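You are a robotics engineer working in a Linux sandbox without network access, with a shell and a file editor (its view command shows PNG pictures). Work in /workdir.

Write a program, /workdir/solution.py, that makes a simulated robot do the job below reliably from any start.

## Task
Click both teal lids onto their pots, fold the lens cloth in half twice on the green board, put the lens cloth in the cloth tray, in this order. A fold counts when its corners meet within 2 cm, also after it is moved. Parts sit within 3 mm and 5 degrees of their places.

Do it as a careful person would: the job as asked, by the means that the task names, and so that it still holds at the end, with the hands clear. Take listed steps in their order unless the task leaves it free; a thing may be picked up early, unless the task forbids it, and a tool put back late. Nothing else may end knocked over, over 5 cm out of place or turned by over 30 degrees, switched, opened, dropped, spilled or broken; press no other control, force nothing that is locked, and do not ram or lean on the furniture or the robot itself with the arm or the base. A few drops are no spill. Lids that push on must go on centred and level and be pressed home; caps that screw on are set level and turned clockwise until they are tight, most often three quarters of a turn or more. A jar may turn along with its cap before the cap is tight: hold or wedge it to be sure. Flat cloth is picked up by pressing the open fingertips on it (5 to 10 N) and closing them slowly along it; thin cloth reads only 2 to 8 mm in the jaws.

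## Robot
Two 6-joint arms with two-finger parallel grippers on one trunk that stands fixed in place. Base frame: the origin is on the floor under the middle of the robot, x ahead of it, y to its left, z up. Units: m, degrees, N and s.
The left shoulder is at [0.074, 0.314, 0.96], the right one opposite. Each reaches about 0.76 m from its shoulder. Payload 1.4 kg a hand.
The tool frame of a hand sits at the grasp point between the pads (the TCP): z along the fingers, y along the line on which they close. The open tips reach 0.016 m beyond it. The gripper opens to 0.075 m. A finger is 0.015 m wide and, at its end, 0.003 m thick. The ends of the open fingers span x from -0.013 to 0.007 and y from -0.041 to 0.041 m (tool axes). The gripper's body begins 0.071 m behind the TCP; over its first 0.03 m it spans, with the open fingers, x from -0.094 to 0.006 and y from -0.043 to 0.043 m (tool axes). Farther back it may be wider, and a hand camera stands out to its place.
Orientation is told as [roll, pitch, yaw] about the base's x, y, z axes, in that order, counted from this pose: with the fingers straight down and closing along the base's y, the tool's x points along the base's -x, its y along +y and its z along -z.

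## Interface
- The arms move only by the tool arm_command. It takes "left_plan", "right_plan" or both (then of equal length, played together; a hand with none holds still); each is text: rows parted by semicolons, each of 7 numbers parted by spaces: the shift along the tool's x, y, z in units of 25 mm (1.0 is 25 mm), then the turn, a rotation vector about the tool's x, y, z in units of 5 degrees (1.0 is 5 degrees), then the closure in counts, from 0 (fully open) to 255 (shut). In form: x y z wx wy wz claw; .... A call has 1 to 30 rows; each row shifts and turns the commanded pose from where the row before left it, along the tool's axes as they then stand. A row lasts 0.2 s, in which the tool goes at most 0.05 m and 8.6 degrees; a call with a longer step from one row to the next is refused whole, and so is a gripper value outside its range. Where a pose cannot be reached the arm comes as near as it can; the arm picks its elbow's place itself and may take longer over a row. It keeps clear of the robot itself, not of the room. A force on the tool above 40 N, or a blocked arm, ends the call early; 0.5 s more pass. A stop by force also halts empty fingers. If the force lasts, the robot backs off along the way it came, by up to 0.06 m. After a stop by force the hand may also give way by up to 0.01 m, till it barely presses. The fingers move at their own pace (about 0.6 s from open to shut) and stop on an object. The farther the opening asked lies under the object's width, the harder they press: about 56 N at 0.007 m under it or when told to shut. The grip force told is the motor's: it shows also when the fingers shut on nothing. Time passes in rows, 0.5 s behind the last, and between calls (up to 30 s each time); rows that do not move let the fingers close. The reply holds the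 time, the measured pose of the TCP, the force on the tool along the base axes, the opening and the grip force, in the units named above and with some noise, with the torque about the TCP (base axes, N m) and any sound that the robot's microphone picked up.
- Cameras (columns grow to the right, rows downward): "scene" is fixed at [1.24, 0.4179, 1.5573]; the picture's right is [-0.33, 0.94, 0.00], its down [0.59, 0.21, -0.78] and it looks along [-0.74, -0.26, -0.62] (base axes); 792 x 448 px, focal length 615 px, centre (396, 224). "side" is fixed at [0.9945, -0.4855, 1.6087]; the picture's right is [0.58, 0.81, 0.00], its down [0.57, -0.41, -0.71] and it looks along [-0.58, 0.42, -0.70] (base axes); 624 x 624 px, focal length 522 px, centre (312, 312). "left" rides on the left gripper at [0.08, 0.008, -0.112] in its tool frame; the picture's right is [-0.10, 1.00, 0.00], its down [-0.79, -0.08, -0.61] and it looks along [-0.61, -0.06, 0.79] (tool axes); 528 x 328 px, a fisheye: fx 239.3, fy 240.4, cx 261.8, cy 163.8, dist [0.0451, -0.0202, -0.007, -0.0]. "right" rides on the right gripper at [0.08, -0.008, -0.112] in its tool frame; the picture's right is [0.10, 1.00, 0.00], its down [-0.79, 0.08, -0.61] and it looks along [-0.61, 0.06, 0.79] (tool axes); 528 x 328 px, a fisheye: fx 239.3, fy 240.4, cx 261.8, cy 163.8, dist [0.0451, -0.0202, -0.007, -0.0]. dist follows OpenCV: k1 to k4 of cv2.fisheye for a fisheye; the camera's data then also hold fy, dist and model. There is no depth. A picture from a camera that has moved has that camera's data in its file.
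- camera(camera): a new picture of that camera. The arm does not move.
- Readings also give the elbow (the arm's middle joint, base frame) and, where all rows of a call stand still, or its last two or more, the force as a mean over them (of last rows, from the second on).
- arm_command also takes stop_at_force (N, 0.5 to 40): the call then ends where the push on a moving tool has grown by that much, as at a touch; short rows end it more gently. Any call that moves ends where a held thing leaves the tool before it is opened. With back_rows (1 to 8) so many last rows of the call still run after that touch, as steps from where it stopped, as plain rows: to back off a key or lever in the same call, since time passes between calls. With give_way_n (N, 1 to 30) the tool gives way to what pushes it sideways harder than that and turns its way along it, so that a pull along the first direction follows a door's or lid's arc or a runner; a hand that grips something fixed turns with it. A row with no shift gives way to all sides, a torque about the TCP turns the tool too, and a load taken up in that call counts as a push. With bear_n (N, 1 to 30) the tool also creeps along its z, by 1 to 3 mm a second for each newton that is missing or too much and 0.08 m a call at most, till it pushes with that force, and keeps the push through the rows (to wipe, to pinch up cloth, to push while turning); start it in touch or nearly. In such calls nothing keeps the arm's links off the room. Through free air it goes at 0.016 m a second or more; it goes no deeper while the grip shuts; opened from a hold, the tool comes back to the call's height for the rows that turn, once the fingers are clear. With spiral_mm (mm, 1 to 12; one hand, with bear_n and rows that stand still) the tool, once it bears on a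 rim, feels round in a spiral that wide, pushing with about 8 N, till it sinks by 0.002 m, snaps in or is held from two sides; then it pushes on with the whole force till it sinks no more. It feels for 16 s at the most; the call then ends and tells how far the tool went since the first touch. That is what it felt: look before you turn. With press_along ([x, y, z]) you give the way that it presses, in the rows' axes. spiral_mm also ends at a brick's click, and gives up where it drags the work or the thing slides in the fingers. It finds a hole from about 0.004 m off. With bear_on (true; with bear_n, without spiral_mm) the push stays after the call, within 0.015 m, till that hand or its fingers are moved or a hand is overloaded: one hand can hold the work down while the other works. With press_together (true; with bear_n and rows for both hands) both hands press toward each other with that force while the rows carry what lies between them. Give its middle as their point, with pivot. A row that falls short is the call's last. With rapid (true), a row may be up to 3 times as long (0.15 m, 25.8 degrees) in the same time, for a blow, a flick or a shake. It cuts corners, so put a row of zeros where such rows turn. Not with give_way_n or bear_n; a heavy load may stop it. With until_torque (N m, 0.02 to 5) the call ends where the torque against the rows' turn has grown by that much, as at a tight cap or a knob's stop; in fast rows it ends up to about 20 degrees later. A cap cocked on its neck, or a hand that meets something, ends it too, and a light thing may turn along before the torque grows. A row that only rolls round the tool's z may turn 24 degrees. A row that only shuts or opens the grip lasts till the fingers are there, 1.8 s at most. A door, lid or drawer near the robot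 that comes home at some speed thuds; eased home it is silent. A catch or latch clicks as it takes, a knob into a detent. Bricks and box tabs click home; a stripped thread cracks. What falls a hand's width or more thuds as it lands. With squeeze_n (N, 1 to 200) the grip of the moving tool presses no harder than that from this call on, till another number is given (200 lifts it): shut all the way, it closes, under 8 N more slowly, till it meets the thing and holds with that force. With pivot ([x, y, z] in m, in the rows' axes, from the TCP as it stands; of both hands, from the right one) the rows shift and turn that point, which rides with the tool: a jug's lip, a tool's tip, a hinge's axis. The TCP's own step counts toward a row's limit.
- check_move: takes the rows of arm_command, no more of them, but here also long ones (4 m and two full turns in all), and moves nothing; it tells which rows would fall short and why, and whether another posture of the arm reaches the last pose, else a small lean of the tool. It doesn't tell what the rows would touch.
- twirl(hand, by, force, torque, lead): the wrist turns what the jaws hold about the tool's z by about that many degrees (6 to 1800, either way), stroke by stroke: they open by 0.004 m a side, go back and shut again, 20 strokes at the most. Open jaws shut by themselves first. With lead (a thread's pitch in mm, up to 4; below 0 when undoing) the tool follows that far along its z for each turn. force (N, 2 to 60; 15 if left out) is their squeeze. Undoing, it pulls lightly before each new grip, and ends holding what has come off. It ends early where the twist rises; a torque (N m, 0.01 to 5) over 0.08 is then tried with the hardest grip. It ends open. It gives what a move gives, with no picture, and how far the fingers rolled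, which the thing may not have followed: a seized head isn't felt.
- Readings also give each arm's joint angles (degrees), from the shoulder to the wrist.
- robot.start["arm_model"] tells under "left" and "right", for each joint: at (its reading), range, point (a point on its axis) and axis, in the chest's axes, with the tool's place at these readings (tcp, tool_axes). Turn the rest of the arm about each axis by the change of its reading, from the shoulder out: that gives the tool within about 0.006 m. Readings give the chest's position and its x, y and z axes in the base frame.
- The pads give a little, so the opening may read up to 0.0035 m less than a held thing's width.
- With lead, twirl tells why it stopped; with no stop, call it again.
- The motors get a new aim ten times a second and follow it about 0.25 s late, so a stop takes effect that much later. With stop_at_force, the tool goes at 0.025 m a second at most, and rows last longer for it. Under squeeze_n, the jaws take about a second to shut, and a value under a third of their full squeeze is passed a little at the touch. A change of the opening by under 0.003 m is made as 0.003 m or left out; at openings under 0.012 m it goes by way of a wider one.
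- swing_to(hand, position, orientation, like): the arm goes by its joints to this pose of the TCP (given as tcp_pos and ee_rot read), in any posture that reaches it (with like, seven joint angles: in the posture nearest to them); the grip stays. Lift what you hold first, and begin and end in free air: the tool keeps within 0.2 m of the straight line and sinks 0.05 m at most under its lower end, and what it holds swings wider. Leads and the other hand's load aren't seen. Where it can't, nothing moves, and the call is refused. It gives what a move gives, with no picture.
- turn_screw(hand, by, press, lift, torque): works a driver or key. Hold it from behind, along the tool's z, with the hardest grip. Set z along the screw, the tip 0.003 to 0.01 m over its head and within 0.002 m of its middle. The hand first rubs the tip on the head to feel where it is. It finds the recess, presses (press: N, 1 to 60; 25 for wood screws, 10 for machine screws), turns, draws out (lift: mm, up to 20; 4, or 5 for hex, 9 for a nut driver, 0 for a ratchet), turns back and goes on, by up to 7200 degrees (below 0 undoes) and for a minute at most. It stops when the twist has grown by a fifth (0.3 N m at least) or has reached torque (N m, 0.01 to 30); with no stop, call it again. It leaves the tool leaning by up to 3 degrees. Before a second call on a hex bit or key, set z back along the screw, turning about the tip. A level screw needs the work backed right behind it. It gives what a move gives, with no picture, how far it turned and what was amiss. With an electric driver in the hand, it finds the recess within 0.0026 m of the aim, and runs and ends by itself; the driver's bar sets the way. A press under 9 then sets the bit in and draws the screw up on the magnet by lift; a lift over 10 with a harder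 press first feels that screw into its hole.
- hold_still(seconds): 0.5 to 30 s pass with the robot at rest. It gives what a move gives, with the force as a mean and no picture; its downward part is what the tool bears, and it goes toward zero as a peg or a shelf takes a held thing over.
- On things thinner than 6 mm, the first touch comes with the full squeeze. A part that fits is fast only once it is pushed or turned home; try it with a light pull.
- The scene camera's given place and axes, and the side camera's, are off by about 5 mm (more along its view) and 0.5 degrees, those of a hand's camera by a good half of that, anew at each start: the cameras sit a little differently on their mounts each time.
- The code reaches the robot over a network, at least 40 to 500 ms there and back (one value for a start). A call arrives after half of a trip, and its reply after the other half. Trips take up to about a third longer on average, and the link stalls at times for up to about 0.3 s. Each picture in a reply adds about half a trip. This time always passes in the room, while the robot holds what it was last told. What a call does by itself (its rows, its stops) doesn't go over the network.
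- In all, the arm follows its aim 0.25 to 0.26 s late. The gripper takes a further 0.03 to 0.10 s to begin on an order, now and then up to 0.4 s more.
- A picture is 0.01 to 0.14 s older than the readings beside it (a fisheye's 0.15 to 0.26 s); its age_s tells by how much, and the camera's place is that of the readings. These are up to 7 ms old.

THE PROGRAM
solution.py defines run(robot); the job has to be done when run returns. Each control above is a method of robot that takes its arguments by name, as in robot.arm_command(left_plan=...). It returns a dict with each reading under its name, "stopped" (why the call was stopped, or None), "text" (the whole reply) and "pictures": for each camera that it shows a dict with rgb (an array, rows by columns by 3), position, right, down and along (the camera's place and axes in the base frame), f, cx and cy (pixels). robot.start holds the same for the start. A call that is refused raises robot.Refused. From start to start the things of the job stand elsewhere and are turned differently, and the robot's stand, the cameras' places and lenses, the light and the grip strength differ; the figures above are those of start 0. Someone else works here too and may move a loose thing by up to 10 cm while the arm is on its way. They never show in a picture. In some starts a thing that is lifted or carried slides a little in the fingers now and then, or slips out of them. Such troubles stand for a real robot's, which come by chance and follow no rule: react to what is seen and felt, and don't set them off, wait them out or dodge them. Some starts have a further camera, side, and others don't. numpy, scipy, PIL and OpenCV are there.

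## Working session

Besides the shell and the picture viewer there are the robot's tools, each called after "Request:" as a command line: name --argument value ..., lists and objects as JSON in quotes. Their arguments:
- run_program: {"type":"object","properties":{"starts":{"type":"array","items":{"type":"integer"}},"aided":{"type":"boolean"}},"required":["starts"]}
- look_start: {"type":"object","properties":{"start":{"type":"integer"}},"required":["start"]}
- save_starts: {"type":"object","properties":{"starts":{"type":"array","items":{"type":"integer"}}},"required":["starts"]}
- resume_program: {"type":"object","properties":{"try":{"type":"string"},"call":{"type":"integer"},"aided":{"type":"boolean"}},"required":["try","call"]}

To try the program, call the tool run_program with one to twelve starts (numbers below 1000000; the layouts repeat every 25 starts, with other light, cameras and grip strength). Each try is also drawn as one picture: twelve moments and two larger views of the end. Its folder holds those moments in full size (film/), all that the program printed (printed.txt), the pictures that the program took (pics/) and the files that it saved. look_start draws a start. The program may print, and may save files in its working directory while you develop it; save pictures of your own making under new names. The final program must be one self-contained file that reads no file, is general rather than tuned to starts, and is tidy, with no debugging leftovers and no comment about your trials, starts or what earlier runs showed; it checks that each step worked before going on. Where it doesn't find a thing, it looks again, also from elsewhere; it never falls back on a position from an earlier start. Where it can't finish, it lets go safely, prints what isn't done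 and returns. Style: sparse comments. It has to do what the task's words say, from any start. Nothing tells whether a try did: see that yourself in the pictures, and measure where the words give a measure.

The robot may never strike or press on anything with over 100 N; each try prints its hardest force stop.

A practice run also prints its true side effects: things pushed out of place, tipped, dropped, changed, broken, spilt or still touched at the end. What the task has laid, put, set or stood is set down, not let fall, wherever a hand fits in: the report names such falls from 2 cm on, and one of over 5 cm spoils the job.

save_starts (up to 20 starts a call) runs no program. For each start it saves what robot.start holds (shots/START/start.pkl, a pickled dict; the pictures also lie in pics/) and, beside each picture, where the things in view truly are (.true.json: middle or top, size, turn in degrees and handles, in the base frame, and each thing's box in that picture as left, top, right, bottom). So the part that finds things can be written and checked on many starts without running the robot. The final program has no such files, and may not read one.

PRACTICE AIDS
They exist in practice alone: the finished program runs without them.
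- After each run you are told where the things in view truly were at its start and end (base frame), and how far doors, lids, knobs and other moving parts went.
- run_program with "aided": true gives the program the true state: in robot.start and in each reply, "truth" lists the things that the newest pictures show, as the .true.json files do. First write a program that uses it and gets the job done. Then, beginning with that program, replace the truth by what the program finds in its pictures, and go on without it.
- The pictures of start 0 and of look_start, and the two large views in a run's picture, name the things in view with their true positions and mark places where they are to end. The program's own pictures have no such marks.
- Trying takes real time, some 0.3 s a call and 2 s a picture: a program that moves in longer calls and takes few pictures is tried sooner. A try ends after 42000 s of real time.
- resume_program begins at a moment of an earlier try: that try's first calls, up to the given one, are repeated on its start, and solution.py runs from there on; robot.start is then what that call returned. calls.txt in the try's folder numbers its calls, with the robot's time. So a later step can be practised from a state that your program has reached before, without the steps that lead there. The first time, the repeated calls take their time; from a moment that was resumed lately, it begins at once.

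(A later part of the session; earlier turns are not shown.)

View /workdir/dev/s1.png

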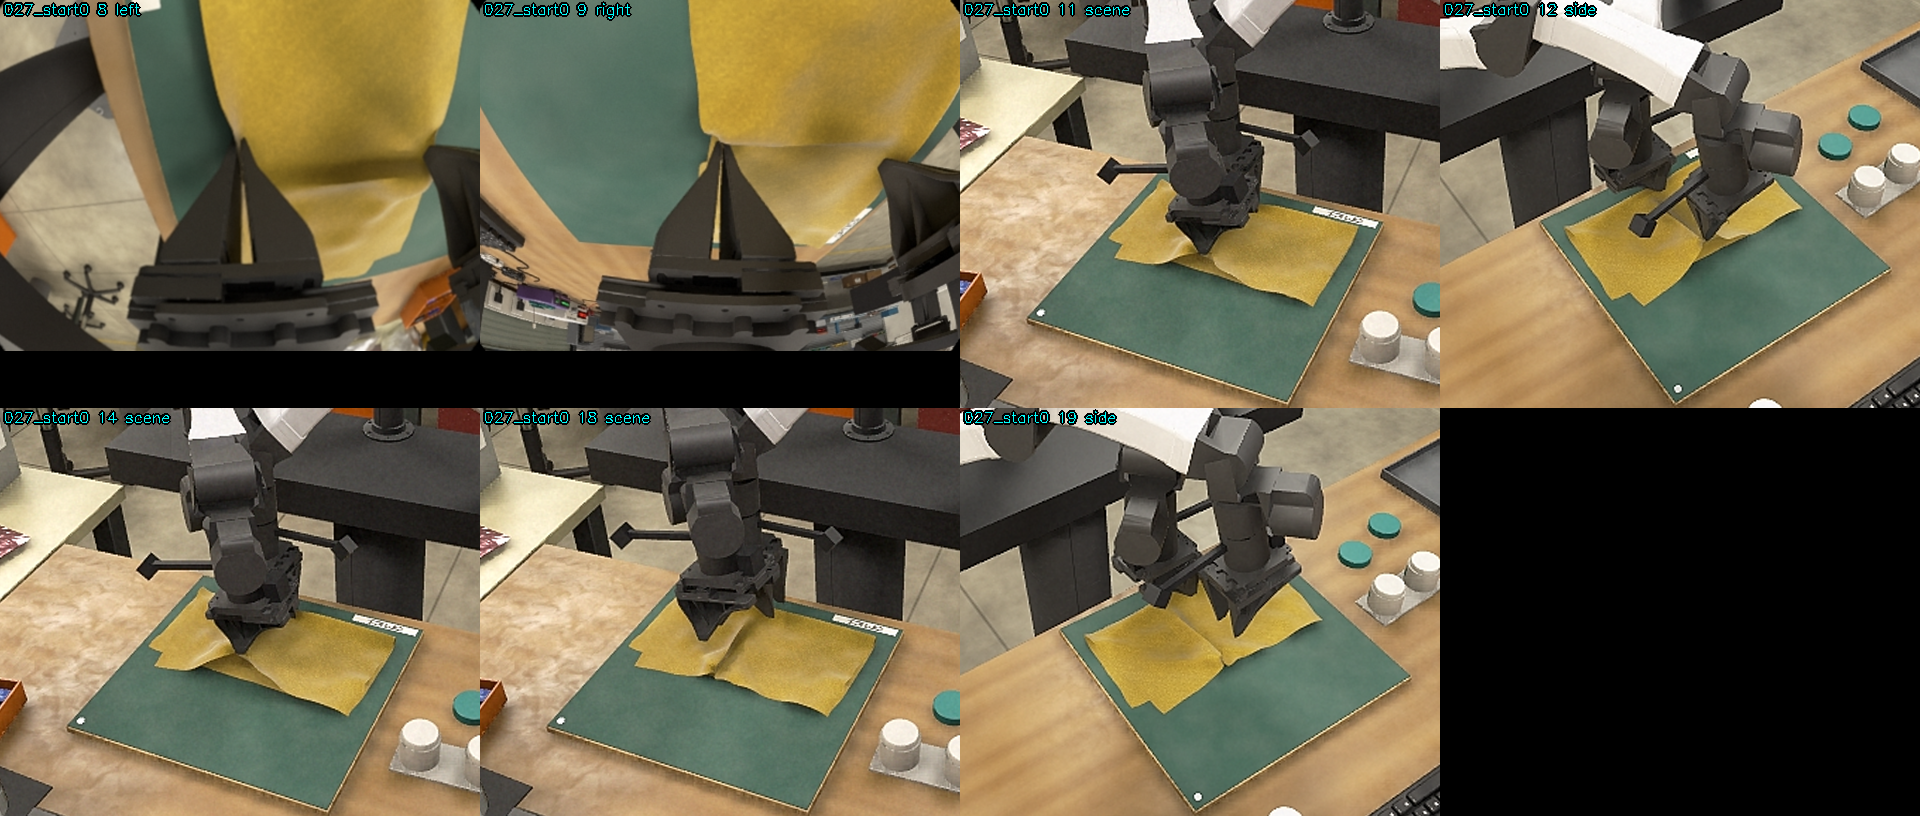

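```bash
cd /workdir/dev; ls; ls src; wc -l src/*.py; cat src/a_geo.py
```

```text
b
build.sh
c1.png
c2.png
cal
cal.pkl
cal1.py
cal2.py
col1.py
crops.py
dl.py
lg.py
s1.png
s2.png
sheet.py
show.py
src
t1.py
t10.py
t11.py
t12.py
t13.py
t14.py
t15.py
t2.py
t3.py
t4.py
t5.py
t6.py
t7.py
t8.py
t9.py
top.py
truths.py
a_geo.py
b_robot.py
base0.py
c_lids.py
cam0.py
d_see.py
dbg.py
e_a.py
e_b.py
e_c.py
e_cal.py
e_cal2.py
e_d.py
e_d2.py
e_l.py
e_l2.py
e_p.py
e_p0.py
e_s.py
f_cloth.py
x_util.py
  325 src/a_geo.py
  246 src/b_robot.py
   81 src/base0.py
  347 src/c_lids.py
   28 src/cam0.py
   84 src/d_see.py
   56 src/dbg.py
   10 src/e_a.py
    7 src/e_b.py
   10 src/e_c.py
   17 src/e_cal.py
    9 src/e_cal2.py
   15 src/e_d.py
    5 src/e_d2.py
    5 src/e_l.py
   19 src/e_l2.py
    7 src/e_p.py
   15 src/e_p0.py
    7 src/e_s.py
  181 src/f_cloth.py
   47 src/x_util.py
 1521 total
"""Click both lids onto their pots, spread and fold the lens cloth twice, and lay it in its tray."""
import cv2
import numpy as np
from scipy import ndimage
from scipy.optimize import least_squares
from scipy.spatial.transform import Rotation

HANDS = ("left", "right")
OTHER = {"left": "right", "right": "left"}

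# Sizes of the bench and of the things on it, in metres.
TABLE_Z = 0.750
BOARD_Z = 0.762
BOARD_HALF = np.array([0.17, 0.18])

# The arm's geometry; the fingertips are given in the tool frame.
BASE = {"left": np.array([0.06, 0.3, 0.96]), "right": np.array([0.06, -0.3, 0.96])}
SHOULDER, UPPER_ARM, FOREARM, WRIST, ELBOW_ZERO = 0.02, 0.264, 0.2522, 0.074, 13.77
TOOL = np.array([0.044, 0.0, 0.1667])
TIP = np.array([-0.003, 0.0, 0.016])
FULL_WIDTH = 0.075
STIFFNESS = np.array([80, 80, 80, 10, 10, 10])  # N m a radian

UP = np.array([0.0, 0.0, 1.0])
DOWN = np.diag([-1.0, 1.0, -1.0])


class Trouble(Exception):
    """A step could not be done."""


# ---------------------------------------------------------------- geometry

def vec(*values):
    return np.array(values, float)


def norm(v):
    return np.linalg.norm(v, axis=-1)


def unit(v):
    v = np.asarray(v, float)
    return v / (norm(v)[..., None] + 1e-12)


def at(xy, z):
    return vec(xy[0], xy[1], z)


def across(v):
    return vec(-v[1], v[0])


def bearing(v):
    return np.degrees(np.arctan2(v[1], v[0]))


def toward(degrees):
    return vec(np.cos(np.radians(degrees)), np.sin(np.radians(degrees)))


def wrap(degrees, period=360):
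    return (degrees + period / 2) % period - period / 2


def rot_exp(v):
    return Rotation.from_rotvec(v).as_matrix()


def rot_log(R):
    return Rotation.from_matrix(R).as_rotvec()


def rot_x(degrees):
    c, s = toward(degrees)
    return np.array([[1, 0, 0], [0, c, -s], [0, s, c]])


def rot_y(degrees):
    c, s = toward(degrees)
    return np.array([[c, 0, s], [0, 1, 0], [-s, 0, c]])


def rot_z(degrees):
    c, s = toward(degrees)
    return np.array([[c, -s, 0], [s, c, 0], [0, 0, 1]])


def nearest_rotation(M):
    u, _, v = np.linalg.svd(np.asarray(M, float))
    return u @ v


def aim(yaw, tilt=0.0):
    """Tool axes with level jaws, the fingers leaning by tilt from straight down toward yaw."""
    return rot_z(yaw) @ rot_y(-tilt) @ DOWN


def heading(hand, p):
    return bearing(np.asarray(p)[:2] - BASE[hand][:2])


def forward(hand, q):
    """TCP pose for the joints (heading, shoulder, elbow, pitch, side, roll), and the links' ends."""
    joints = [vec(SHOULDER, 0, 0)]
    for length, angle in ((UPPER_ARM, q[1]), (FOREARM, q[1] + q[2] - ELBOW_ZERO), (WRIST, q[1] + q[2] + q[3])):
        c, s = toward(angle)
        joints.append(joints[-1] + length * vec(s, 0, c))
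    turn = rot_z(q[0])
    joints = BASE[hand] + np.array(joints) @ turn.T
    R = turn @ rot_y(q[1] + q[2] + q[3] - 180) @ rot_x(q[4]) @ rot_z(-q[5]) @ DOWN
    return joints[-1] + R @ TOOL, R, joints


def inverse(hand, p, R):
    """Joints for a TCP pose, and how much farther the arm could stretch."""
    w = p - R @ TOOL - BASE[hand]
    turn = np.arctan2(w[1], w[0])
    out, side = vec(np.cos(turn), np.sin(turn), 0), vec(-np.sin(turn), np.cos(turn), 0)
    pitch = np.arctan2(R[:, 2] @ out, R[2, 2]) % (2 * np.pi)
    lean = np.arcsin(np.clip(R[:, 2] @ side, -1, 1))
    r, u = w @ out - SHOULDER - WRIST * np.sin(pitch), w[2] - WRIST * np.cos(pitch)
    span = np.hypot(r, u)
    bend = np.arccos(np.clip((span ** 2 - UPPER_ARM ** 2 - FOREARM ** 2) / (2 * UPPER_ARM * FOREARM), -1, 1))
    shoulder = np.arctan2(r, u) - np.arctan2(FOREARM * np.sin(bend), UPPER_ARM + FOREARM * np.cos(bend))
    axis = UP * np.sin(pitch) - out * np.cos(pitch)
    roll = np.arctan2(R[:, 1] @ axis, -R[:, 0] @ axis)
    q = np.degrees([turn, shoulder, bend, pitch - shoulder - bend, lean, roll])
    return q + vec(0, 0, ELBOW_ZERO, -ELBOW_ZERO, 0, 0), UPPER_ARM + FOREARM - span


def leeway(hand, p, R):
    """Least distance from a limit of the arm, in degrees or millimetres; below 0 is out of reach."""
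    q, slack = inverse(hand, p, R)
    return min(slack * 1000 - 7, 112 - q[1], 168 - q[2], 84 - abs(q[3]), 82 - abs(q[4]), 110 - abs(q[5]))


def with_tip_at(p, R):
    return p - R @ TIP, R


def pushing(hand, p, R, force):
    """The pose to ask of the soft joints so that fingertips resting in this pose push with that force."""
    if not np.any(force):
        return p, R
    q = inverse(hand, p, R)[0]
    tips = np.array([P + Q @ TIP for P, Q, _ in (forward(hand, q + d) for d in 0.01 * np.eye(7, 6))])
    levers = (tips[:6] - tips[6]) / np.radians(0.01)
    return forward(hand, q + np.degrees(levers @ force / STIFFNESS))[:2]


def between(a, b, t):
    return a[0] + (b[0] - a[0]) * t, a[1] @ rot_exp(rot_log(a[1].T @ b[1]) * t)


def rows_needed(a, b, step, turn):
    angle = np.degrees(norm(rot_log(a[1].T @ b[1])))
    return max(1, int(np.ceil(max(norm(b[0] - a[0]) / step, angle / turn))))


class ArmModel:
    """Maps what the motors read to where the hand and its camera truly are."""

    # Joint offsets (degrees), sag (degrees a metre of lever), camera shift (mm), camera turn (degrees).
    USUAL = vec(0, 0, 0, 0, 0, 0, 1.8, 1.5, 2.2, 0, 0, 0, 0, 0, 0)
    SPREAD = vec(1.5, 1.5, 2, 3, 3, 4, 1, 1, 1, 2.5, 2.5, 2.5, 0.25, 0.25, 0.25)

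    def __init__(self, hand, start):
        self.hand = hand
        self.errors = self.USUAL.copy()
        model, picture = start["arm_model"][hand], View(start["pictures"][hand])
        p, R = np.add(model["tcp"], start["chest position"]), nearest_rotation(np.transpose(model["tool_axes"]))
        self.mount = R.T @ (picture.p - p), R.T @ picture.R

    def joint_errors(self, q):
        p, R, joints = forward(self.hand, q)
        out = toward(q[0])
        shoulder, elbow, wrist, load = (x[:2] @ out for x in (*joints[:3], p - 0.1 * R[:, 2]))
        levers = vec((elbow + load) / 2 - shoulder, load - elbow, load - wrist)
        return self.errors[:6] + np.r_[0, self.errors[6:9] * levers, 0, 0]

    def true(self, p, R):
        q = inverse(self.hand, p, R)[0]
        return forward(self.hand, q + self.joint_errors(q))[:2]

    def read(self, p, R):
        q = inverse(self.hand, p, R)[0]
        return forward(self.hand, q - self.joint_errors(q))[:2]

    def camera_mount(self):
        return self.mount[0] + self.errors[9:12] / 1000, rot_exp(np.radians(self.errors[12:])) @ self.mount[1]

    def true_tool(self, camera_p, camera_R):
        R = camera_R @ self.mount[1].T
        return self.true(camera_p - R @ self.mount[0], R)

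    def true_camera(self, camera_p, camera_R):
        p, R = self.true_tool(camera_p, camera_R)
        shift, turn = self.camera_mount()
        return p + R @ shift, R @ turn


# ---------------------------------------------------------------- pictures

class View:
    """A picture with its camera."""

    def __init__(self, picture):
        self.rgb = np.ascontiguousarray(picture["rgb"])
        self.height, self.width = self.rgb.shape[:2]
        self.p = np.array(picture["position"], float)
        self.R = nearest_rotation(np.transpose([picture["right"], picture["down"], picture["along"]]))
        self.told = self.p, self.R
        self.focal = vec(picture["f"], picture.get("fy", picture["f"]))
        self.centre = vec(picture["cx"], picture["cy"]) - 0.5
        self.fisheye = picture.get("model") == "fisheye"
        self.dist = np.array(picture.get("dist", np.zeros(4)), float)
        self.tool = None

    def bend(self, angle):
        q, k = angle * angle, self.dist
        return angle * (1 + q * (k[0] + q * (k[1] + q * (k[2] + q * k[3]))))

    def pixel(self, points):
        X = (np.asarray(points, float) - self.p) @ self.R
        if not self.fisheye:
            return X[..., :2] / np.maximum(X[..., 2:], 1e-3) * self.focal + self.centre
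        r = norm(X[..., :2]) + 1e-12
        scale = self.bend(np.minimum(np.arctan2(r, X[..., 2]), 1.45)) / r
        return X[..., :2] * scale[..., None] * self.focal + self.centre

    def own_rays(self, pixels):
        m = (np.asarray(pixels, float) - self.centre) / self.focal
        if not self.fisheye:
            return unit(np.concatenate([m, np.ones_like(m[..., :1])], -1))
        r = np.minimum(norm(m), 1.35) + 1e-12
        angle = r
        for _ in range(8):
            angle = angle + r - self.bend(angle)
        return np.concatenate([unit(m) * np.sin(angle)[..., None], np.cos(angle)[..., None]], -1)

    def rays(self, pixels):
        return self.own_rays(pixels) @ self.R.T

    def on_level(self, pixels, z):
        d = self.rays(pixels)
        return self.p + d * ((z - self.p[2]) / np.minimum(d[..., 2], -1e-3))[..., None]

    def inside(self, pixels, border=2):
        ok = np.all((pixels >= border) & (pixels <= vec(self.width, self.height) - 1 - border), -1)
        return ok & (norm((pixels - self.centre) / self.focal) < 1.08) if self.fisheye else ok

    def sample(self, image, pixels):
        pixels = np.asarray(pixels)
        return ndimage.map_coordinates(image, [pixels[..., 1], pixels[..., 0]], order=1, mode="nearest")

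    def smooth(self, sigma=0.7):
        return cv2.GaussianBlur(self.rgb.astype(np.float32), (0, 0), sigma)


def hues(image):
    """Log ratios of green to red and of blue to green."""
    logs = np.log(np.asarray(image, np.float32) + 6)
    return logs[..., 1] - logs[..., 0], logs[..., 2] - logs[..., 1]


class Plan:
    """A level grid on which pictures are redrawn as seen from straight above."""

    def __init__(self, low, high, cell):
        self.low, self.cell = np.asarray(low, float), cell
        self.shape = tuple(np.ceil((np.asarray(high) - self.low) / cell).astype(int)[::-1])
        self.xy = self.place(np.indices(self.shape)[::-1].transpose(1, 2, 0))

    def place(self, cells):
        return self.low + np.asarray(cells) * self.cell

    def index(self, xy):
        return (np.asarray(xy) - self.low) / self.cell

    def draw(self, view, image, z):
        pixels = view.pixel(np.dstack([self.xy, np.zeros(self.shape) + z])).astype(np.float32)
        return cv2.remap(image, pixels, None, cv2.INTER_LINEAR), view.inside(pixels)


def blobs(mask, least):
    """Connected parts of a mask with at least so many cells, the largest first."""
    count, labels, stats, _ = cv2.connectedComponentsWithStats(mask.astype(np.uint8))
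    order = sorted(range(1, count), key=lambda k: -stats[k, 4])
    return [labels == k for k in order if stats[k, 4] >= least]


def outline(mask):
    return max(cv2.findContours(mask.astype(np.uint8), cv2.RETR_EXTERNAL, cv2.CHAIN_APPROX_NONE)[0], key=len)[:, 0]


def disc(radius):
    return cv2.getStructuringElement(cv2.MORPH_ELLIPSE, (2 * radius + 1, 2 * radius + 1))


def opened(mask, radius):
    return cv2.morphologyEx(mask.astype(np.uint8), cv2.MORPH_OPEN, disc(radius)) > 0


def closed(mask, radius):
    return cv2.morphologyEx(mask.astype(np.uint8), cv2.MORPH_CLOSE, disc(radius)) > 0


def edge_points(view, mask, level, reach=4):
    """Sub-pixel outline of a mask where level falls, with the colours inside and outside of it."""
    points = outline(mask).astype(float)
    along = unit(np.roll(points, -4, 0) - np.roll(points, 4, 0))
    outward = np.c_[-along[:, 1], along[:, 0]]
    steps = np.arange(-reach, reach + 0.01, 0.25)
    profile = view.sample(level, points[:, None] + steps[:, None] * outward[:, None])
    middle = (profile[:, :4].mean(1) + profile[:, -4:].mean(1)) / 2
    i, n = np.maximum((profile < middle[:, None]).argmax(1), 1), np.arange(len(points))
    part = np.clip((profile[n, i - 1] - middle) / (profile[n, i - 1] - profile[n, i] + 1e-9), 0, 1)
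    points = points + outward * (steps[i - 1] + 0.25 * part)[:, None]
    image = view.smooth()
    inner, outer = (np.stack([view.sample(image[..., k], points + s * reach * outward) for k in range(3)], -1)
                    for s in (-1, 1))
    keep = view.inside(points, reach)
    return points[keep], inner[keep], outer[keep]
```

```bash
cd /workdir/dev; cat src/b_robot.py
```

```text
# ---------------------------------------------------------------- the robot

class Arms:
    """Moves the hands through true poses and takes pictures with corrected cameras."""

    def __init__(self, robot):
        self.robot = robot
        self.reply = robot.start
        self.models = {hand: ArmModel(hand, robot.start) for hand in HANDS}
        self.fixed = [name for name in robot.start["pictures"] if name not in HANDS]
        self.fixed_poses = {}
        self.asked = {hand: self.reading(hand) for hand in HANDS}
        self.opening = {hand: FULL_WIDTH if self.width(hand) > 0.07 else 0.0 for hand in HANDS}
        self.push = {hand: np.zeros(3) for hand in HANDS}
        self.heard = ""

    def reading(self, hand):
        turn = Rotation.from_euler("xyz", self.reply[hand + "_ee_rot"], degrees=True).as_matrix()
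        return np.array(self.reply[hand + "_tcp_pos"], float), turn @ DOWN

    def pose(self, hand):
        return self.models[hand].true(*self.reading(hand))

    def aimed(self, hand):
        return self.models[hand].true(*self.asked[hand])

    def tip(self, hand):
        p, R = self.pose(hand)
        return p + R @ TIP

    def width(self, hand):
        return self.reply[hand + "_width"]

    def force(self, hand):
        return np.array(self.reply.get(hand + "_mean force", self.reply[hand + "_force"]), float)

    def correct(self, name, view):
        if name in HANDS:
            view.tool = self.models[name].true_tool(*view.told)
            view.p, view.R = self.models[name].true_camera(*view.told)
        elif name in self.fixed_poses:
            view.p, view.R = self.fixed_poses[name]
        return view

    def look(self, name):
        return self.correct(name, View(self.robot.camera(camera=name)["pictures"][name]))

    def send(self, rows, **options):
        plans = {hand + "_plan": ";".join(
            " ".join(f"{v:.4f}" for v in np.r_[shift / 0.025, np.degrees(turn) / 5])
            + f" {round(255 * (1 - opening / FULL_WIDTH))}" for shift, turn, opening in steps)
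            for hand, steps in rows.items()}
        self.reply = self.robot.arm_command(**plans, **options)
        self.heard += str(self.reply.get("heard", ""))
        for hand, steps in rows.items():
            self.opening[hand] = steps[-1][2]
            if self.reply["stopped"] or "bear_n" in options:
                self.asked[hand], self.push[hand] = self.reading(hand), np.zeros(3)
        return self.reply["stopped"]

    def follow(self, paths, **options):
        """Play lists of (position, axes, opening), one row each; returns why it stopped, if it did."""
        now, steps = {hand: self.asked[hand] for hand in paths}, []
        for row in zip(*paths.values()):
            ends = {hand: self.models[hand].read(*goal[:2]) for hand, goal in zip(paths, row)}
            count = max(rows_needed(now[hand], ends[hand], 0.049, 8.4) for hand in paths)
            steps += [{hand: (*between(now[hand], ends[hand], i / count), goal[2]) for hand, goal in zip(paths, row)}
                      for i in range(1, count + 1)]
            now = ends
        now = dict(self.asked)
        for first in range(0, len(steps), 30):
            rows = {hand: [] for hand in paths}
            for step in steps[first:first + 30]:
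                for hand, (P, Q, opening) in step.items():
                    p, R = now[hand]
                    rows[hand].append((R.T @ (P - p), rot_log(R.T @ Q), opening))
                    now[hand] = P, Q
            stopped = self.send(rows, **options)
            if stopped:
                break
        for hand in paths:
            # The commanded pose is not told, so its estimate is drawn toward the readings.
            off = norm(now[hand][0] - self.reading(hand)[0]) + 1e-6
            trust = 1.0 if stopped or "bear_n" in options else max(0.25, 1 - 0.003 / off)
            self.asked[hand] = between(now[hand], self.reading(hand), trust)
        return stopped

    def move(self, goals, step=0.04, turn=7.5, rest=0, **options):
        """Straight legs through goals, which hold for each hand a list of (position, axes[, opening])."""
        paths = {hand: [] for hand in goals}
        now = {hand: (*self.aimed(hand), self.opening[hand]) for hand in goals}
        for leg in zip(*goals.values()):
            count = max(rows_needed(now[hand], goal, step, turn) for hand, goal in zip(goals, leg))
            for hand, goal in zip(goals, leg):
                opening = goal[2] if len(goal) > 2 else now[hand][2]
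                paths[hand] += [(*between(now[hand], goal, i / count), opening) for i in range(1, count + 1)]
                now[hand] = (goal[0], goal[1], opening)
        return self.follow({hand: path + path[-1:] * rest for hand, path in paths.items()}, **options)

    def go(self, hand, *goals, **options):
        return self.move({hand: goals}, **options)

    def settle(self, goals, within=0.001, tries=3):
        """Make up for what the soft joints leave the hands short of their poses."""
        for _ in range(tries):
            rows = {}
            for hand, goal in goals.items():
                (p, R), (P, Q) = self.reading(hand), self.models[hand].read(*goal[:2])
                shift, turn = R.T @ (P - p), rot_log(R.T @ Q)
                if within < norm(shift) < 0.03:
                    rows[hand] = [(0.85 * shift, 0.6 * turn.clip(-0.05, 0.05), self.opening[hand])]
            if not rows or self.send(rows):
                break
        for hand in goals:
            self.asked[hand] = self.reading(hand)

    def grip(self, openings, rows=1, **options):
        """Change the openings evenly over so many rows, with the arms still."""
        still = np.zeros(3)
        return self.send({hand: [(still, still, w) for w in np.linspace(self.opening[hand], width, rows + 1)[1:]]
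                          for hand, width in openings.items()}, **options)

    def press(self, forces, pace=1.5, rest=1):
        """Change the force with which fingertips push on what they touch, by pace newtons a row."""
        forces = {hand: np.zeros(3) + force for hand, force in forces.items()}
        count = min(28, 1 + int(max(norm(force - self.push[hand]) for hand, force in forces.items()) / pace))
        rows = {}
        for hand, force in forces.items():
            ramp = list(np.linspace(self.push[hand], force, count + 1)) + [force] * rest
            poses = [pushing(hand, *self.asked[hand], f) for f in ramp]
            rows[hand] = [(R.T @ (P - p), rot_log(R.T @ Q), self.opening[hand])
                          for (p, R), (P, Q) in zip(poses, poses[1:])]
            self.push[hand] = force
        return self.send(rows)

    def swing(self, goals, rest=0):
        """Go to poses along straight lines in the joints, which keeps within their ranges."""
        joints = {hand: (inverse(hand, *self.aimed(hand))[0], inverse(hand, *goal[:2])[0])
                  for hand, goal in goals.items()}

        def sweep(count):
            return {hand: [forward(hand, a + (b - a) * t)[:2] for t in np.linspace(0, 1, count + 1)]
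                    for hand, (a, b) in joints.items()}

        paths = sweep(max(rows_needed(a, b, 0.045 / 8, 7.8 / 8)
                          for path in sweep(8).values() for a, b in zip(path, path[1:])))
        openings = {hand: goal[2] if len(goal) > 2 else self.opening[hand] for hand, goal in goals.items()}
        return self.follow({hand: [(*pose, openings[hand]) for pose in path[1:] + path[-1:] * rest]
                            for hand, path in paths.items()})

    def park(self, *hands):
        """Draw hands back beside the trunk, out of the cameras' way."""
        self.swing({hand: forward(hand, vec(25 if hand == "left" else -25, -22, 118, 58, 0, 0))[:2] for hand in hands})


# ---------------------------------------------------------------- the board and calibration

BENCH = Plan((0.2, -0.8), (0.9, 0.85), 0.003)


class Board:
    half = BOARD_HALF

    def __init__(self, centre, yaw):
        self.centre, self.yaw = np.asarray(centre, float), yaw

    def local(self, xy):
        return (np.asarray(xy)[..., :2] - self.centre) @ rot_z(self.yaw)[:2, :2]

    def place(self, local):
        return self.centre + np.asarray(local) @ rot_z(self.yaw)[:2, :2].T

    def beyond(self, xy):
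        return (np.abs(self.local(xy)) - self.half).max(-1)

    def height(self, xy):
        return np.where(self.beyond(xy) < 0, BOARD_Z, TABLE_Z)

    def misfit(self, p, rays):
        """Angles by which rays from p miss the board's edge."""
        steep = np.maximum(-rays[:, 2], 0.05)
        reach = (p[2] - BOARD_Z) / steep
        return self.beyond(p + rays * reach[:, None]) / reach * np.sqrt(steep)


def rough_board(view):
    image, seen = BENCH.draw(view, view.smooth(), BOARD_Z)
    for part in blobs(opened((hues(image)[0] > 0.09) & seen, 4), 0.06 / BENCH.cell ** 2):
        centre, size, angle = cv2.minAreaRect(outline(part))
        if np.all(np.abs(np.array(size) * BENCH.cell - 0.35) < 0.06):
            return Board(BENCH.place(centre), wrap(angle, 90))
    return None


def board_edge(view, board):
    """Rays, in the camera's axes, to where the board's green top meets the wood."""
    image = view.smooth()
    grid = np.indices(image.shape[:2])[::-1].transpose(1, 2, 0)
    near = board.beyond(view.on_level(grid, BOARD_Z)) < 0.08
    parts = blobs(opened((hues(image)[0] > 0.08) & near, 1), 500)
    if not parts:
        return np.zeros((0, 3))
    points, inner, outer = edge_points(view, parts[0], image[..., 1] - image[..., 0])
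    return view.own_rays(points[(hues(inner)[0] > 0.1) & (hues(outer)[0] < -0.09)][::3])


def calibrate(arms, board):
    """Fit the arms' and cameras' errors, and the board's place, to pictures of the board's edge."""
    postures = ((8, 25, 80, 62, -16, -55), (4, 12, 105, 35, -12, -65), (0, 40, 62, 62, 0, 0),
                (-4, 22, 96, 35, 5, 68), (-12, 8, 95, 54, 21, 50), (0, 16, 88, 62, -4, 0))
    shots = []
    for hand in ("right", "left"):
        mirror = vec(1, 1, 1, 1, 1, 1) if hand == "right" else vec(-1, 1, 1, 1, -1, -1)
        for posture in postures:
            q = mirror * posture + vec(heading(hand, board.centre), 0, 0, 0, 0, 0)
            arms.swing({hand: forward(hand, q)[:2]}, rest=2)
            shots.append((hand, arms.look(hand)))
        arms.park(hand)
    fixed = [(name, arms.look(name)) for name in arms.fixed]
    edges = [board_edge(view, board) for _, view in shots + fixed]

    def unpack(x):
        for k, hand in enumerate(HANDS):
            arms.models[hand].errors = ArmModel.USUAL + ArmModel.SPREAD * x[3 + 15 * k:18 + 15 * k]
        for k, (name, view) in enumerate(fixed):
            shift, turn = x[33 + 6 * k:39 + 6 * k].reshape(2, 3)
            arms.fixed_poses[name] = (view.told[0] + view.told[1] @ (shift * vec(0.005, 0.005, 0.01)),
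                                      rot_exp(np.radians(0.5 * turn)) @ view.told[1])
        return Board(board.centre + 0.02 * x[:2], board.yaw + 3 * x[2])

    def misfits(x):
        fitted = unpack(x)
        views = [arms.correct(name, view) for name, view in shots + fixed]
        return [fitted.misfit(view.p, rays @ view.R.T) * view.focal[0] for view, rays in zip(views, edges)]

    def cost(x, scale):
        pixels = np.concatenate(misfits(x))
        return np.r_[0.35 * np.sign(pixels) * scale * np.sqrt(np.log1p((pixels / scale) ** 2)), x]

    x = np.zeros(33 + 6 * len(fixed))
    for scale in (12, 3, 1.2):
        x = least_squares(cost, x, args=(scale,), max_nfev=12, ftol=1e-3).x
    good = [len(m) > 30 and np.mean(np.abs(m) < 3) > 0.6 for m in misfits(x)]
    return unpack(x), all(sum(g for g, (name, _) in zip(good, shots) if name == hand) >= 5 for hand in HANDS)
```

```bash
cd /workdir/dev; cat src/d_see.py; cat src/f_cloth.py
```

```text
# ---------------------------------------------------------------- seeing the cloth

TOP = Plan((0.2, -0.76), (0.86, 0.76), 0.002)


def cloth_map(view, board):
    """Cells of TOP that a picture shows as cloth, and those that it shows as bare board or wood."""
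    beyond = board.beyond(TOP.xy)
    image, seen = TOP.draw(view, view.smooth(0.6), board.height(TOP.xy) + 0.002)
    r, g, b = image.transpose(2, 0, 1)
    tint = np.dstack([r - (g + b) / 2, 0.866 * (g - b)]) / (image.max(-1) + 8)[..., None]
    hue, strength = np.degrees(np.arctan2(tint[..., 1], tint[..., 0])), norm(tint)
    warm = seen & (hue > 20) & (hue < 66) & (strength > 0.2)

    def usual(cells, otherwise):
        return np.median(tint[cells], 0) if cells.sum() > 200 else otherwise

    def off(colour, palest, deepest):
        share = np.clip(tint @ colour / (colour @ colour), palest, deepest)
        return norm(tint - share[..., None] * colour)

    wood = usual(warm & (beyond > 0.01) & (strength < np.quantile(strength[warm], 0.97)) & (
        np.abs(board.local(TOP.xy)[..., 0]) < 0.3), 0.38 * toward(36))
    yellow = usual(opened(warm & (hue > bearing(wood) + 4) & (strength > norm(wood) + 0.1), 2),
                   0.58 * toward(bearing(wood) + 11))
    from_cloth, from_wood = off(yellow, 0.55, 1.4), off(wood, 0.1, 1.7)
    on_board = (hue > 20) & (hue < 72) & (strength > 0.17)
    cloth = seen & np.where(beyond < -0.005, on_board, (from_cloth < from_wood) & (from_cloth < 0.09))
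    green = (hue > 80) & (strength > 0.1) & (beyond < 0.005) & (g > 40)
    return cloth, seen & ~cloth & (green | (from_wood < 0.06) & (r > 60) & (strength > 0.12))


class Shape:
    """The cloth's outline from above; what any picture shows as bare is left out."""

    def __init__(self, maps):
        cloth, bare = (np.any(parts, 0) for parts in zip(*maps))
        parts = blobs(opened(ndimage.binary_fill_holes(closed(opened(cloth & ~bare, 1), 2)), 2), 0.004 / TOP.cell ** 2)
        if not parts:
            raise Trouble("the cloth could not be found")
        self.mask = parts[0]
        self.area = self.mask.sum() * TOP.cell ** 2
        self.middle = TOP.xy[self.mask].mean(0)
        points = ndimage.gaussian_filter1d(TOP.place(outline(self.mask)), 1.2, axis=0, mode="wrap")[::-1]
        run = np.r_[0, np.cumsum(norm(np.diff(points, axis=0)))]
        self.rim = np.c_[tuple(np.interp(np.arange(0, run[-1], TOP.cell), run, points[:, k]) for k in (0, 1))]
    def along(self, index, length):
        return self.rim[int(round(index + length / TOP.cell)) % len(self.rim)]

    def tips(self):
        ahead, behind = (unit(np.roll(self.rim, k, 0) - self.rim) for k in (-12, 12))
        convex = ahead[:, 0] * behind[:, 1] > ahead[:, 1] * behind[:, 0]
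        sharp = np.where(convex, (ahead * behind).sum(1), -1)
        peaks = (sharp == ndimage.maximum_filter1d(sharp, 21, mode="wrap")) & (sharp > -0.7)
        return [Tip(self.rim, i) for i in np.flatnonzero(peaks)]


def fit_line(points):
    """A point of the line through these points, and its direction from the first to the last."""
    middle = points.mean(0)
    way = np.linalg.svd(points - middle, full_matrices=False)[2][0]
    return middle, way * np.sign(way @ (points[-1] - points[0]))


def meeting(a, b):
    return a[0] + a[1] * ((b[0] - a[0]) @ across(b[1])) / (a[1] @ across(b[1]) + 1e-9)


class Tip:
    """A point of the outline, with the ways its two edges leave it and how far they run straight."""

    def __init__(self, rim, index):
        self.index = index
        sides = [rim[(index + sense * np.arange(len(rim) // 2)) % len(rim)] for sense in (1, -1)]
        lines = [fit_line(side[4:20]) for side in sides]
        self.ways = [line[1] for line in lines]
        self.angle = np.degrees(np.arccos(np.clip(self.ways[0] @ self.ways[1], -1, 1)))
        self.inward = unit(self.ways[0] + self.ways[1])
        self.place = meeting(*lines) if norm(meeting(*lines) - rim[index]) < 0.01 else rim[index]
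        self.runs = [TOP.cell * next((k for k in range(8, len(side)) if np.abs(
            (side[3:k] - side[3]) @ across(unit(side[k] - side[3]))).max() > 0.003 + k * TOP.cell / 40), len(side))
            for side in sides]


# ---------------------------------------------------------------- handling the cloth

def leaning(hand, p, yaw):
    """Pose with the fingertips at p and that yaw, leaning outward no more than reach asks."""
    out = heading(hand, p)
    roll = rot_z(np.clip(wrap(yaw - out), -100, 100))
    poses = [with_tip_at(p, rot_z(out) @ rot_y(-tilt) @ roll @ DOWN) for tilt in np.r_[0:100:2.5, 0:-40:-2.5]]
    return max(poses, key=lambda pose: min(leeway(hand, *pose), 4))


def touching(p, R):
    """Pose in which the lowest edge of the fingers' ends lies at p."""
    return p - R @ (TIP + vec(min(0.01, -R[2, 0] * 0.07), 0, 0)), R


def pinch_aim(hand, p, ridge, turn=0.0):
    """Axes in reach with level jaws, which pinch up a ridge as near that bearing as can be and can then turn."""
    out = heading(hand, p)
    yaws = ridge + np.arange(-180, 180, 7.5)
    costs = (np.abs(wrap(yaws - ridge, 180)) + np.maximum(np.abs(wrap(yaws + turn - out)) - 90, 0)
             + np.abs(wrap(yaws - out)) / 100)
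    for yaw in yaws[np.argsort(costs)]:
        for tilt in np.arange(0, 33, 2.5):
            if all(leeway(hand, *touching(p + rise * UP, aim(yaw, tilt))) > 1 for rise in (0, 0.03)):
                return aim(yaw, tilt)
    return None


class Slip(Trouble):
    """The cloth is not held or does not lie as meant; another try may do better."""


class Cloth:
    """Pinches, carries and lays the cloth. A hand's pull is the bearing along which the cloth leaves it."""

    OPEN = 0.035

    def __init__(self, arms, board):
        self.arms, self.board = arms, board
        self.twist = {}

    def see(self):
        shape = Shape([cloth_map(self.arms.look(name), self.board) for name in self.arms.fixed])
        return shape

    def spot(self, x, y, height):
        return at(self.board.place((x, y)), BOARD_Z + height)

    def holds(self, hand):
        return self.arms.width(hand) > 0.0005

    def pinch(self, targets, width=0.04, force=7):
        """targets hold for each hand the place, the ridge's bearing, and the pull now and later."""
        arms, places, aims = self.arms, {}, {}
        for hand, (xy, ridge, pull, later) in targets.items():
            places[hand] = at(xy, self.board.height(xy))
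            aims[hand] = pinch_aim(hand, places[hand], ridge, later - pull)
            if aims[hand] is None:
                raise Slip("the cloth is out of reach")
        yaws = {hand: bearing(R[:, 1]) - 90 for hand, R in aims.items()}

        def above(rise):
            return {hand: touching(p + rise * UP, aims[hand]) for hand, p in places.items()}

        arms.swing({hand: (*leaning(hand, p + 0.1 * UP, yaws[hand]), width) for hand, p in places.items()})
        arms.move({hand: [pose] for hand, pose in above(0.02).items()}, step=0.03, rest=1)
        arms.settle(above(0.016), 0.0015, 2)
        arms.move({hand: [pose] for hand, pose in above(0.003).items()}, step=0.008)
        for _ in range(4):
            arms.press({hand: -force * UP for hand in targets})
            if not arms.grip({hand: 0.0 for hand in targets}, 4, squeeze_n=200):
                break
            print('  closing stopped', [arms.width(h) for h in targets])  # DEBUG
            arms.opening.update({hand: arms.width(hand) for hand in targets})
            arms.press({hand: 0 for hand in targets})
        for h in targets: print(f'[{arms.robot.n}] t{arms.robot.t} pinch', h, 'yaw', round(yaws[h]), 'want', round(targets[h][1]), 'tilt', round(np.degrees(np.arccos(-aims[h][2,2]))), 'off', mm(arms.pose(h)[0] - above(0)[h][0]), np.round(arms.force(h)), 'w', arms.width(h))  # DEBUG
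        arms.press({hand: 0 for hand in targets}, pace=4, rest=0)
        self.twist.update({hand: yaws[hand] - target[2] for hand, target in targets.items()})
        arms.move({hand: [pose] for hand, pose in above(0.02).items()}, step=0.01, rest=1)
        self.check()

    def check(self):
        if not all(self.holds(hand) for hand in self.twist):
            raise Slip("the cloth is not in the fingers")

    def carry(self, paths, step=0.03, rest=0):
        """paths hold for each hand a list of the fingertips' places and pulls."""
        self.arms.move({hand: [leaning(hand, p, pull + self.twist[hand]) for p, pull in path]
                        for hand, path in paths.items()}, step=step, rest=rest)
        self.check()

    def carry_taut(self, path, span, **options):
        """Both hands keep span apart; path lists their middle and the bearing from the right to the left one."""
        self.carry({hand: [(p + sense * at(toward(way), 0) * span / 2, way + 90 + 90 * sense) for p, way in path]
                    for hand, sense in (("left", 1), ("right", -1))}, **options)

    def let_go(self, *hands):
        arms = self.arms
        arms.grip({hand: self.OPEN for hand in hands}, 3)
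        arms.move({hand: [leaning(hand, arms.tip(hand) + 0.08 * UP, bearing(arms.aimed(hand)[1][:, 1]) - 90)]
                   for hand in hands}, step=0.03)
        for hand in hands:
            self.twist.pop(hand, None)
        arms.park(*hands)

    def pinch_edge(self, shape):
        """The right hand takes an edge a little way from a corner, so that the cloth will hang askew."""
        tip = min(shape.tips(), key=lambda tip: norm(tip.place) + max(abs(tip.angle - 90) - 12, 0) / 100)
        side = int(np.argmax(tip.runs))
        sense, length = 1 - 2 * side, np.clip(tip.runs[side] - 0.01, 0.08, 0.1)
        way = unit(shape.along(tip.index, sense * length) - tip.place)
        pull = bearing(way) + sense * 50
        print('  corner', mm(tip.place), round(tip.angle), mm(tip.runs), 'side', side, 'pull', round(pull))  # DEBUG
        self.pinch({"right": (tip.place + length * way + 0.027 * sense * across(way), pull, pull, 90)})

    def trail(self):
        """Hang the cloth from the right hand and draw it over the board; returns the corner that trails."""
        arms, depth = self.arms, -0.09
        for _ in range(3):
            here, pull = arms.tip("right"), bearing(arms.aimed("right")[1][:, 1]) - 90 - self.twist["right"]
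            start, way = self.spot(depth, 0.13, 0.41), self.board.yaw + 90
            self.carry({"right": [(at(here + (start - here) * t, z), pull) for t, z in ((0, 0.88), (0.15, 1.05), (0.4, 1.17))]})
            arms.swing({"right": leaning("right", start, way + self.twist["right"])}, rest=3)
            note(self, 'hang')  # DEBUG
            self.carry({"right": [(self.spot(depth, y, z), way) for y, z in (
                (0.13, 0.37), (0.08, 0.33), (-0.02, 0.27), (-0.1, 0.19), (-0.18, 0.11), (-0.26, 0.04))]}, rest=1)
            note(self, 'trail')  # DEBUG
            held = arms.tip("right")[:2]
            tip = max(self.see().tips(), key=lambda tip: (tip.place - held) @ toward(way))
            x = self.board.local(tip.place)[0]
            print('  tail', mm(tip.place), round(tip.angle), mm(tip.runs), 'from hand', mm(norm(tip.place - held)), 'x', mm(x))  # DEBUG
            if x > -0.16 and pinch_aim("left", at(tip.place, BOARD_Z), 0) is not None:
                return tip
            depth = np.clip(depth - 0.09 - x, -0.17, 0)
        raise Slip("no corner came within reach")

    def lay(self, span, length, end):
        """Lift the cloth taut between the hands and trail it toward the robot, so that they end at that depth."""
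        left, right = self.arms.tip("left"), self.arms.tip("right")
        middle, way, yaw = (left + right) / 2, bearing(left - right), self.board.yaw + 90
        height = length + 0.03
        far = min(end + 1.3 * height, 0.17)
        self.carry_taut([(middle + 0.3 * length * UP, way), (middle + 0.8 * length * UP, way + 0.3 * wrap(yaw - way)),
                         (self.spot((far + end) / 2, 0, height + 0.01), yaw), (self.spot(far, 0, height), yaw)], span, rest=3)
        note(self, 'taut')  # DEBUG
        self.carry_taut([(self.spot(far + (end - far) * t, 0, height + (0.01 - height) * t), yaw)
                         for t in (0.25, 0.5, 0.75, 1)], span, rest=1)

    def span(self):
        return norm(self.arms.tip("left") - self.arms.tip("right"))

    def spread(self):
        self.pinch_edge(self.see())
        tip = self.trail()
        pull = bearing(tip.inward)
        self.pinch({"left": (tip.place + 0.035 * tip.inward, pull + 90, pull, -90)}, 0.035)
        self.lay(self.span() + 0.012, 0.24, -0.18)
        self.let_go("right")
        note(self, 'triangle')  # DEBUG
        held = self.arms.tip("left")[:2]
        tip = max(self.see().tips(), key=lambda tip: self.board.local(tip.place)[0])
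        pull = bearing(held - tip.place)
        print('  apex', mm(tip.place), round(tip.angle), mm(tip.runs), 'from hand', mm(norm(tip.place - held)))  # DEBUG
        self.pinch({"right": (tip.place + 0.035 * tip.inward, bearing(tip.inward), pull, 90)}, 0.035)
        self.lay(self.span() + 0.008, 0.29, -0.19)
        self.let_go(*HANDS)
        note(self, 'flat')  # DEBUG

    def halve(self):
        tips = sorted(self.see().tips(), key=lambda tip: -self.board.local(tip.place)[0])[:2]
        right, left = sorted((tip.place for tip in tips), key=lambda p: p[1])
        side, way = norm(left - right), unit(left - right)
        print('  far corners', mm(left), mm(right), mm(side), [(round(t.angle), mm(t.runs)) for t in tips])  # DEBUG
        middle, line = (left + right) / 2 + across(way) * side / 2, bearing(way)
        self.pinch({hand: (middle + sense * way * (side / 2 - 0.025), line, line + 90 + 90 * sense, -90 * sense)
                    for hand, sense in (("left", 1), ("right", -1))}, 0.05)
        self.lay(self.span() + 0.008, side / 2 - 0.02, -0.13)
        self.let_go(*HANDS)
        note(self, 'half')  # DEBUG
```

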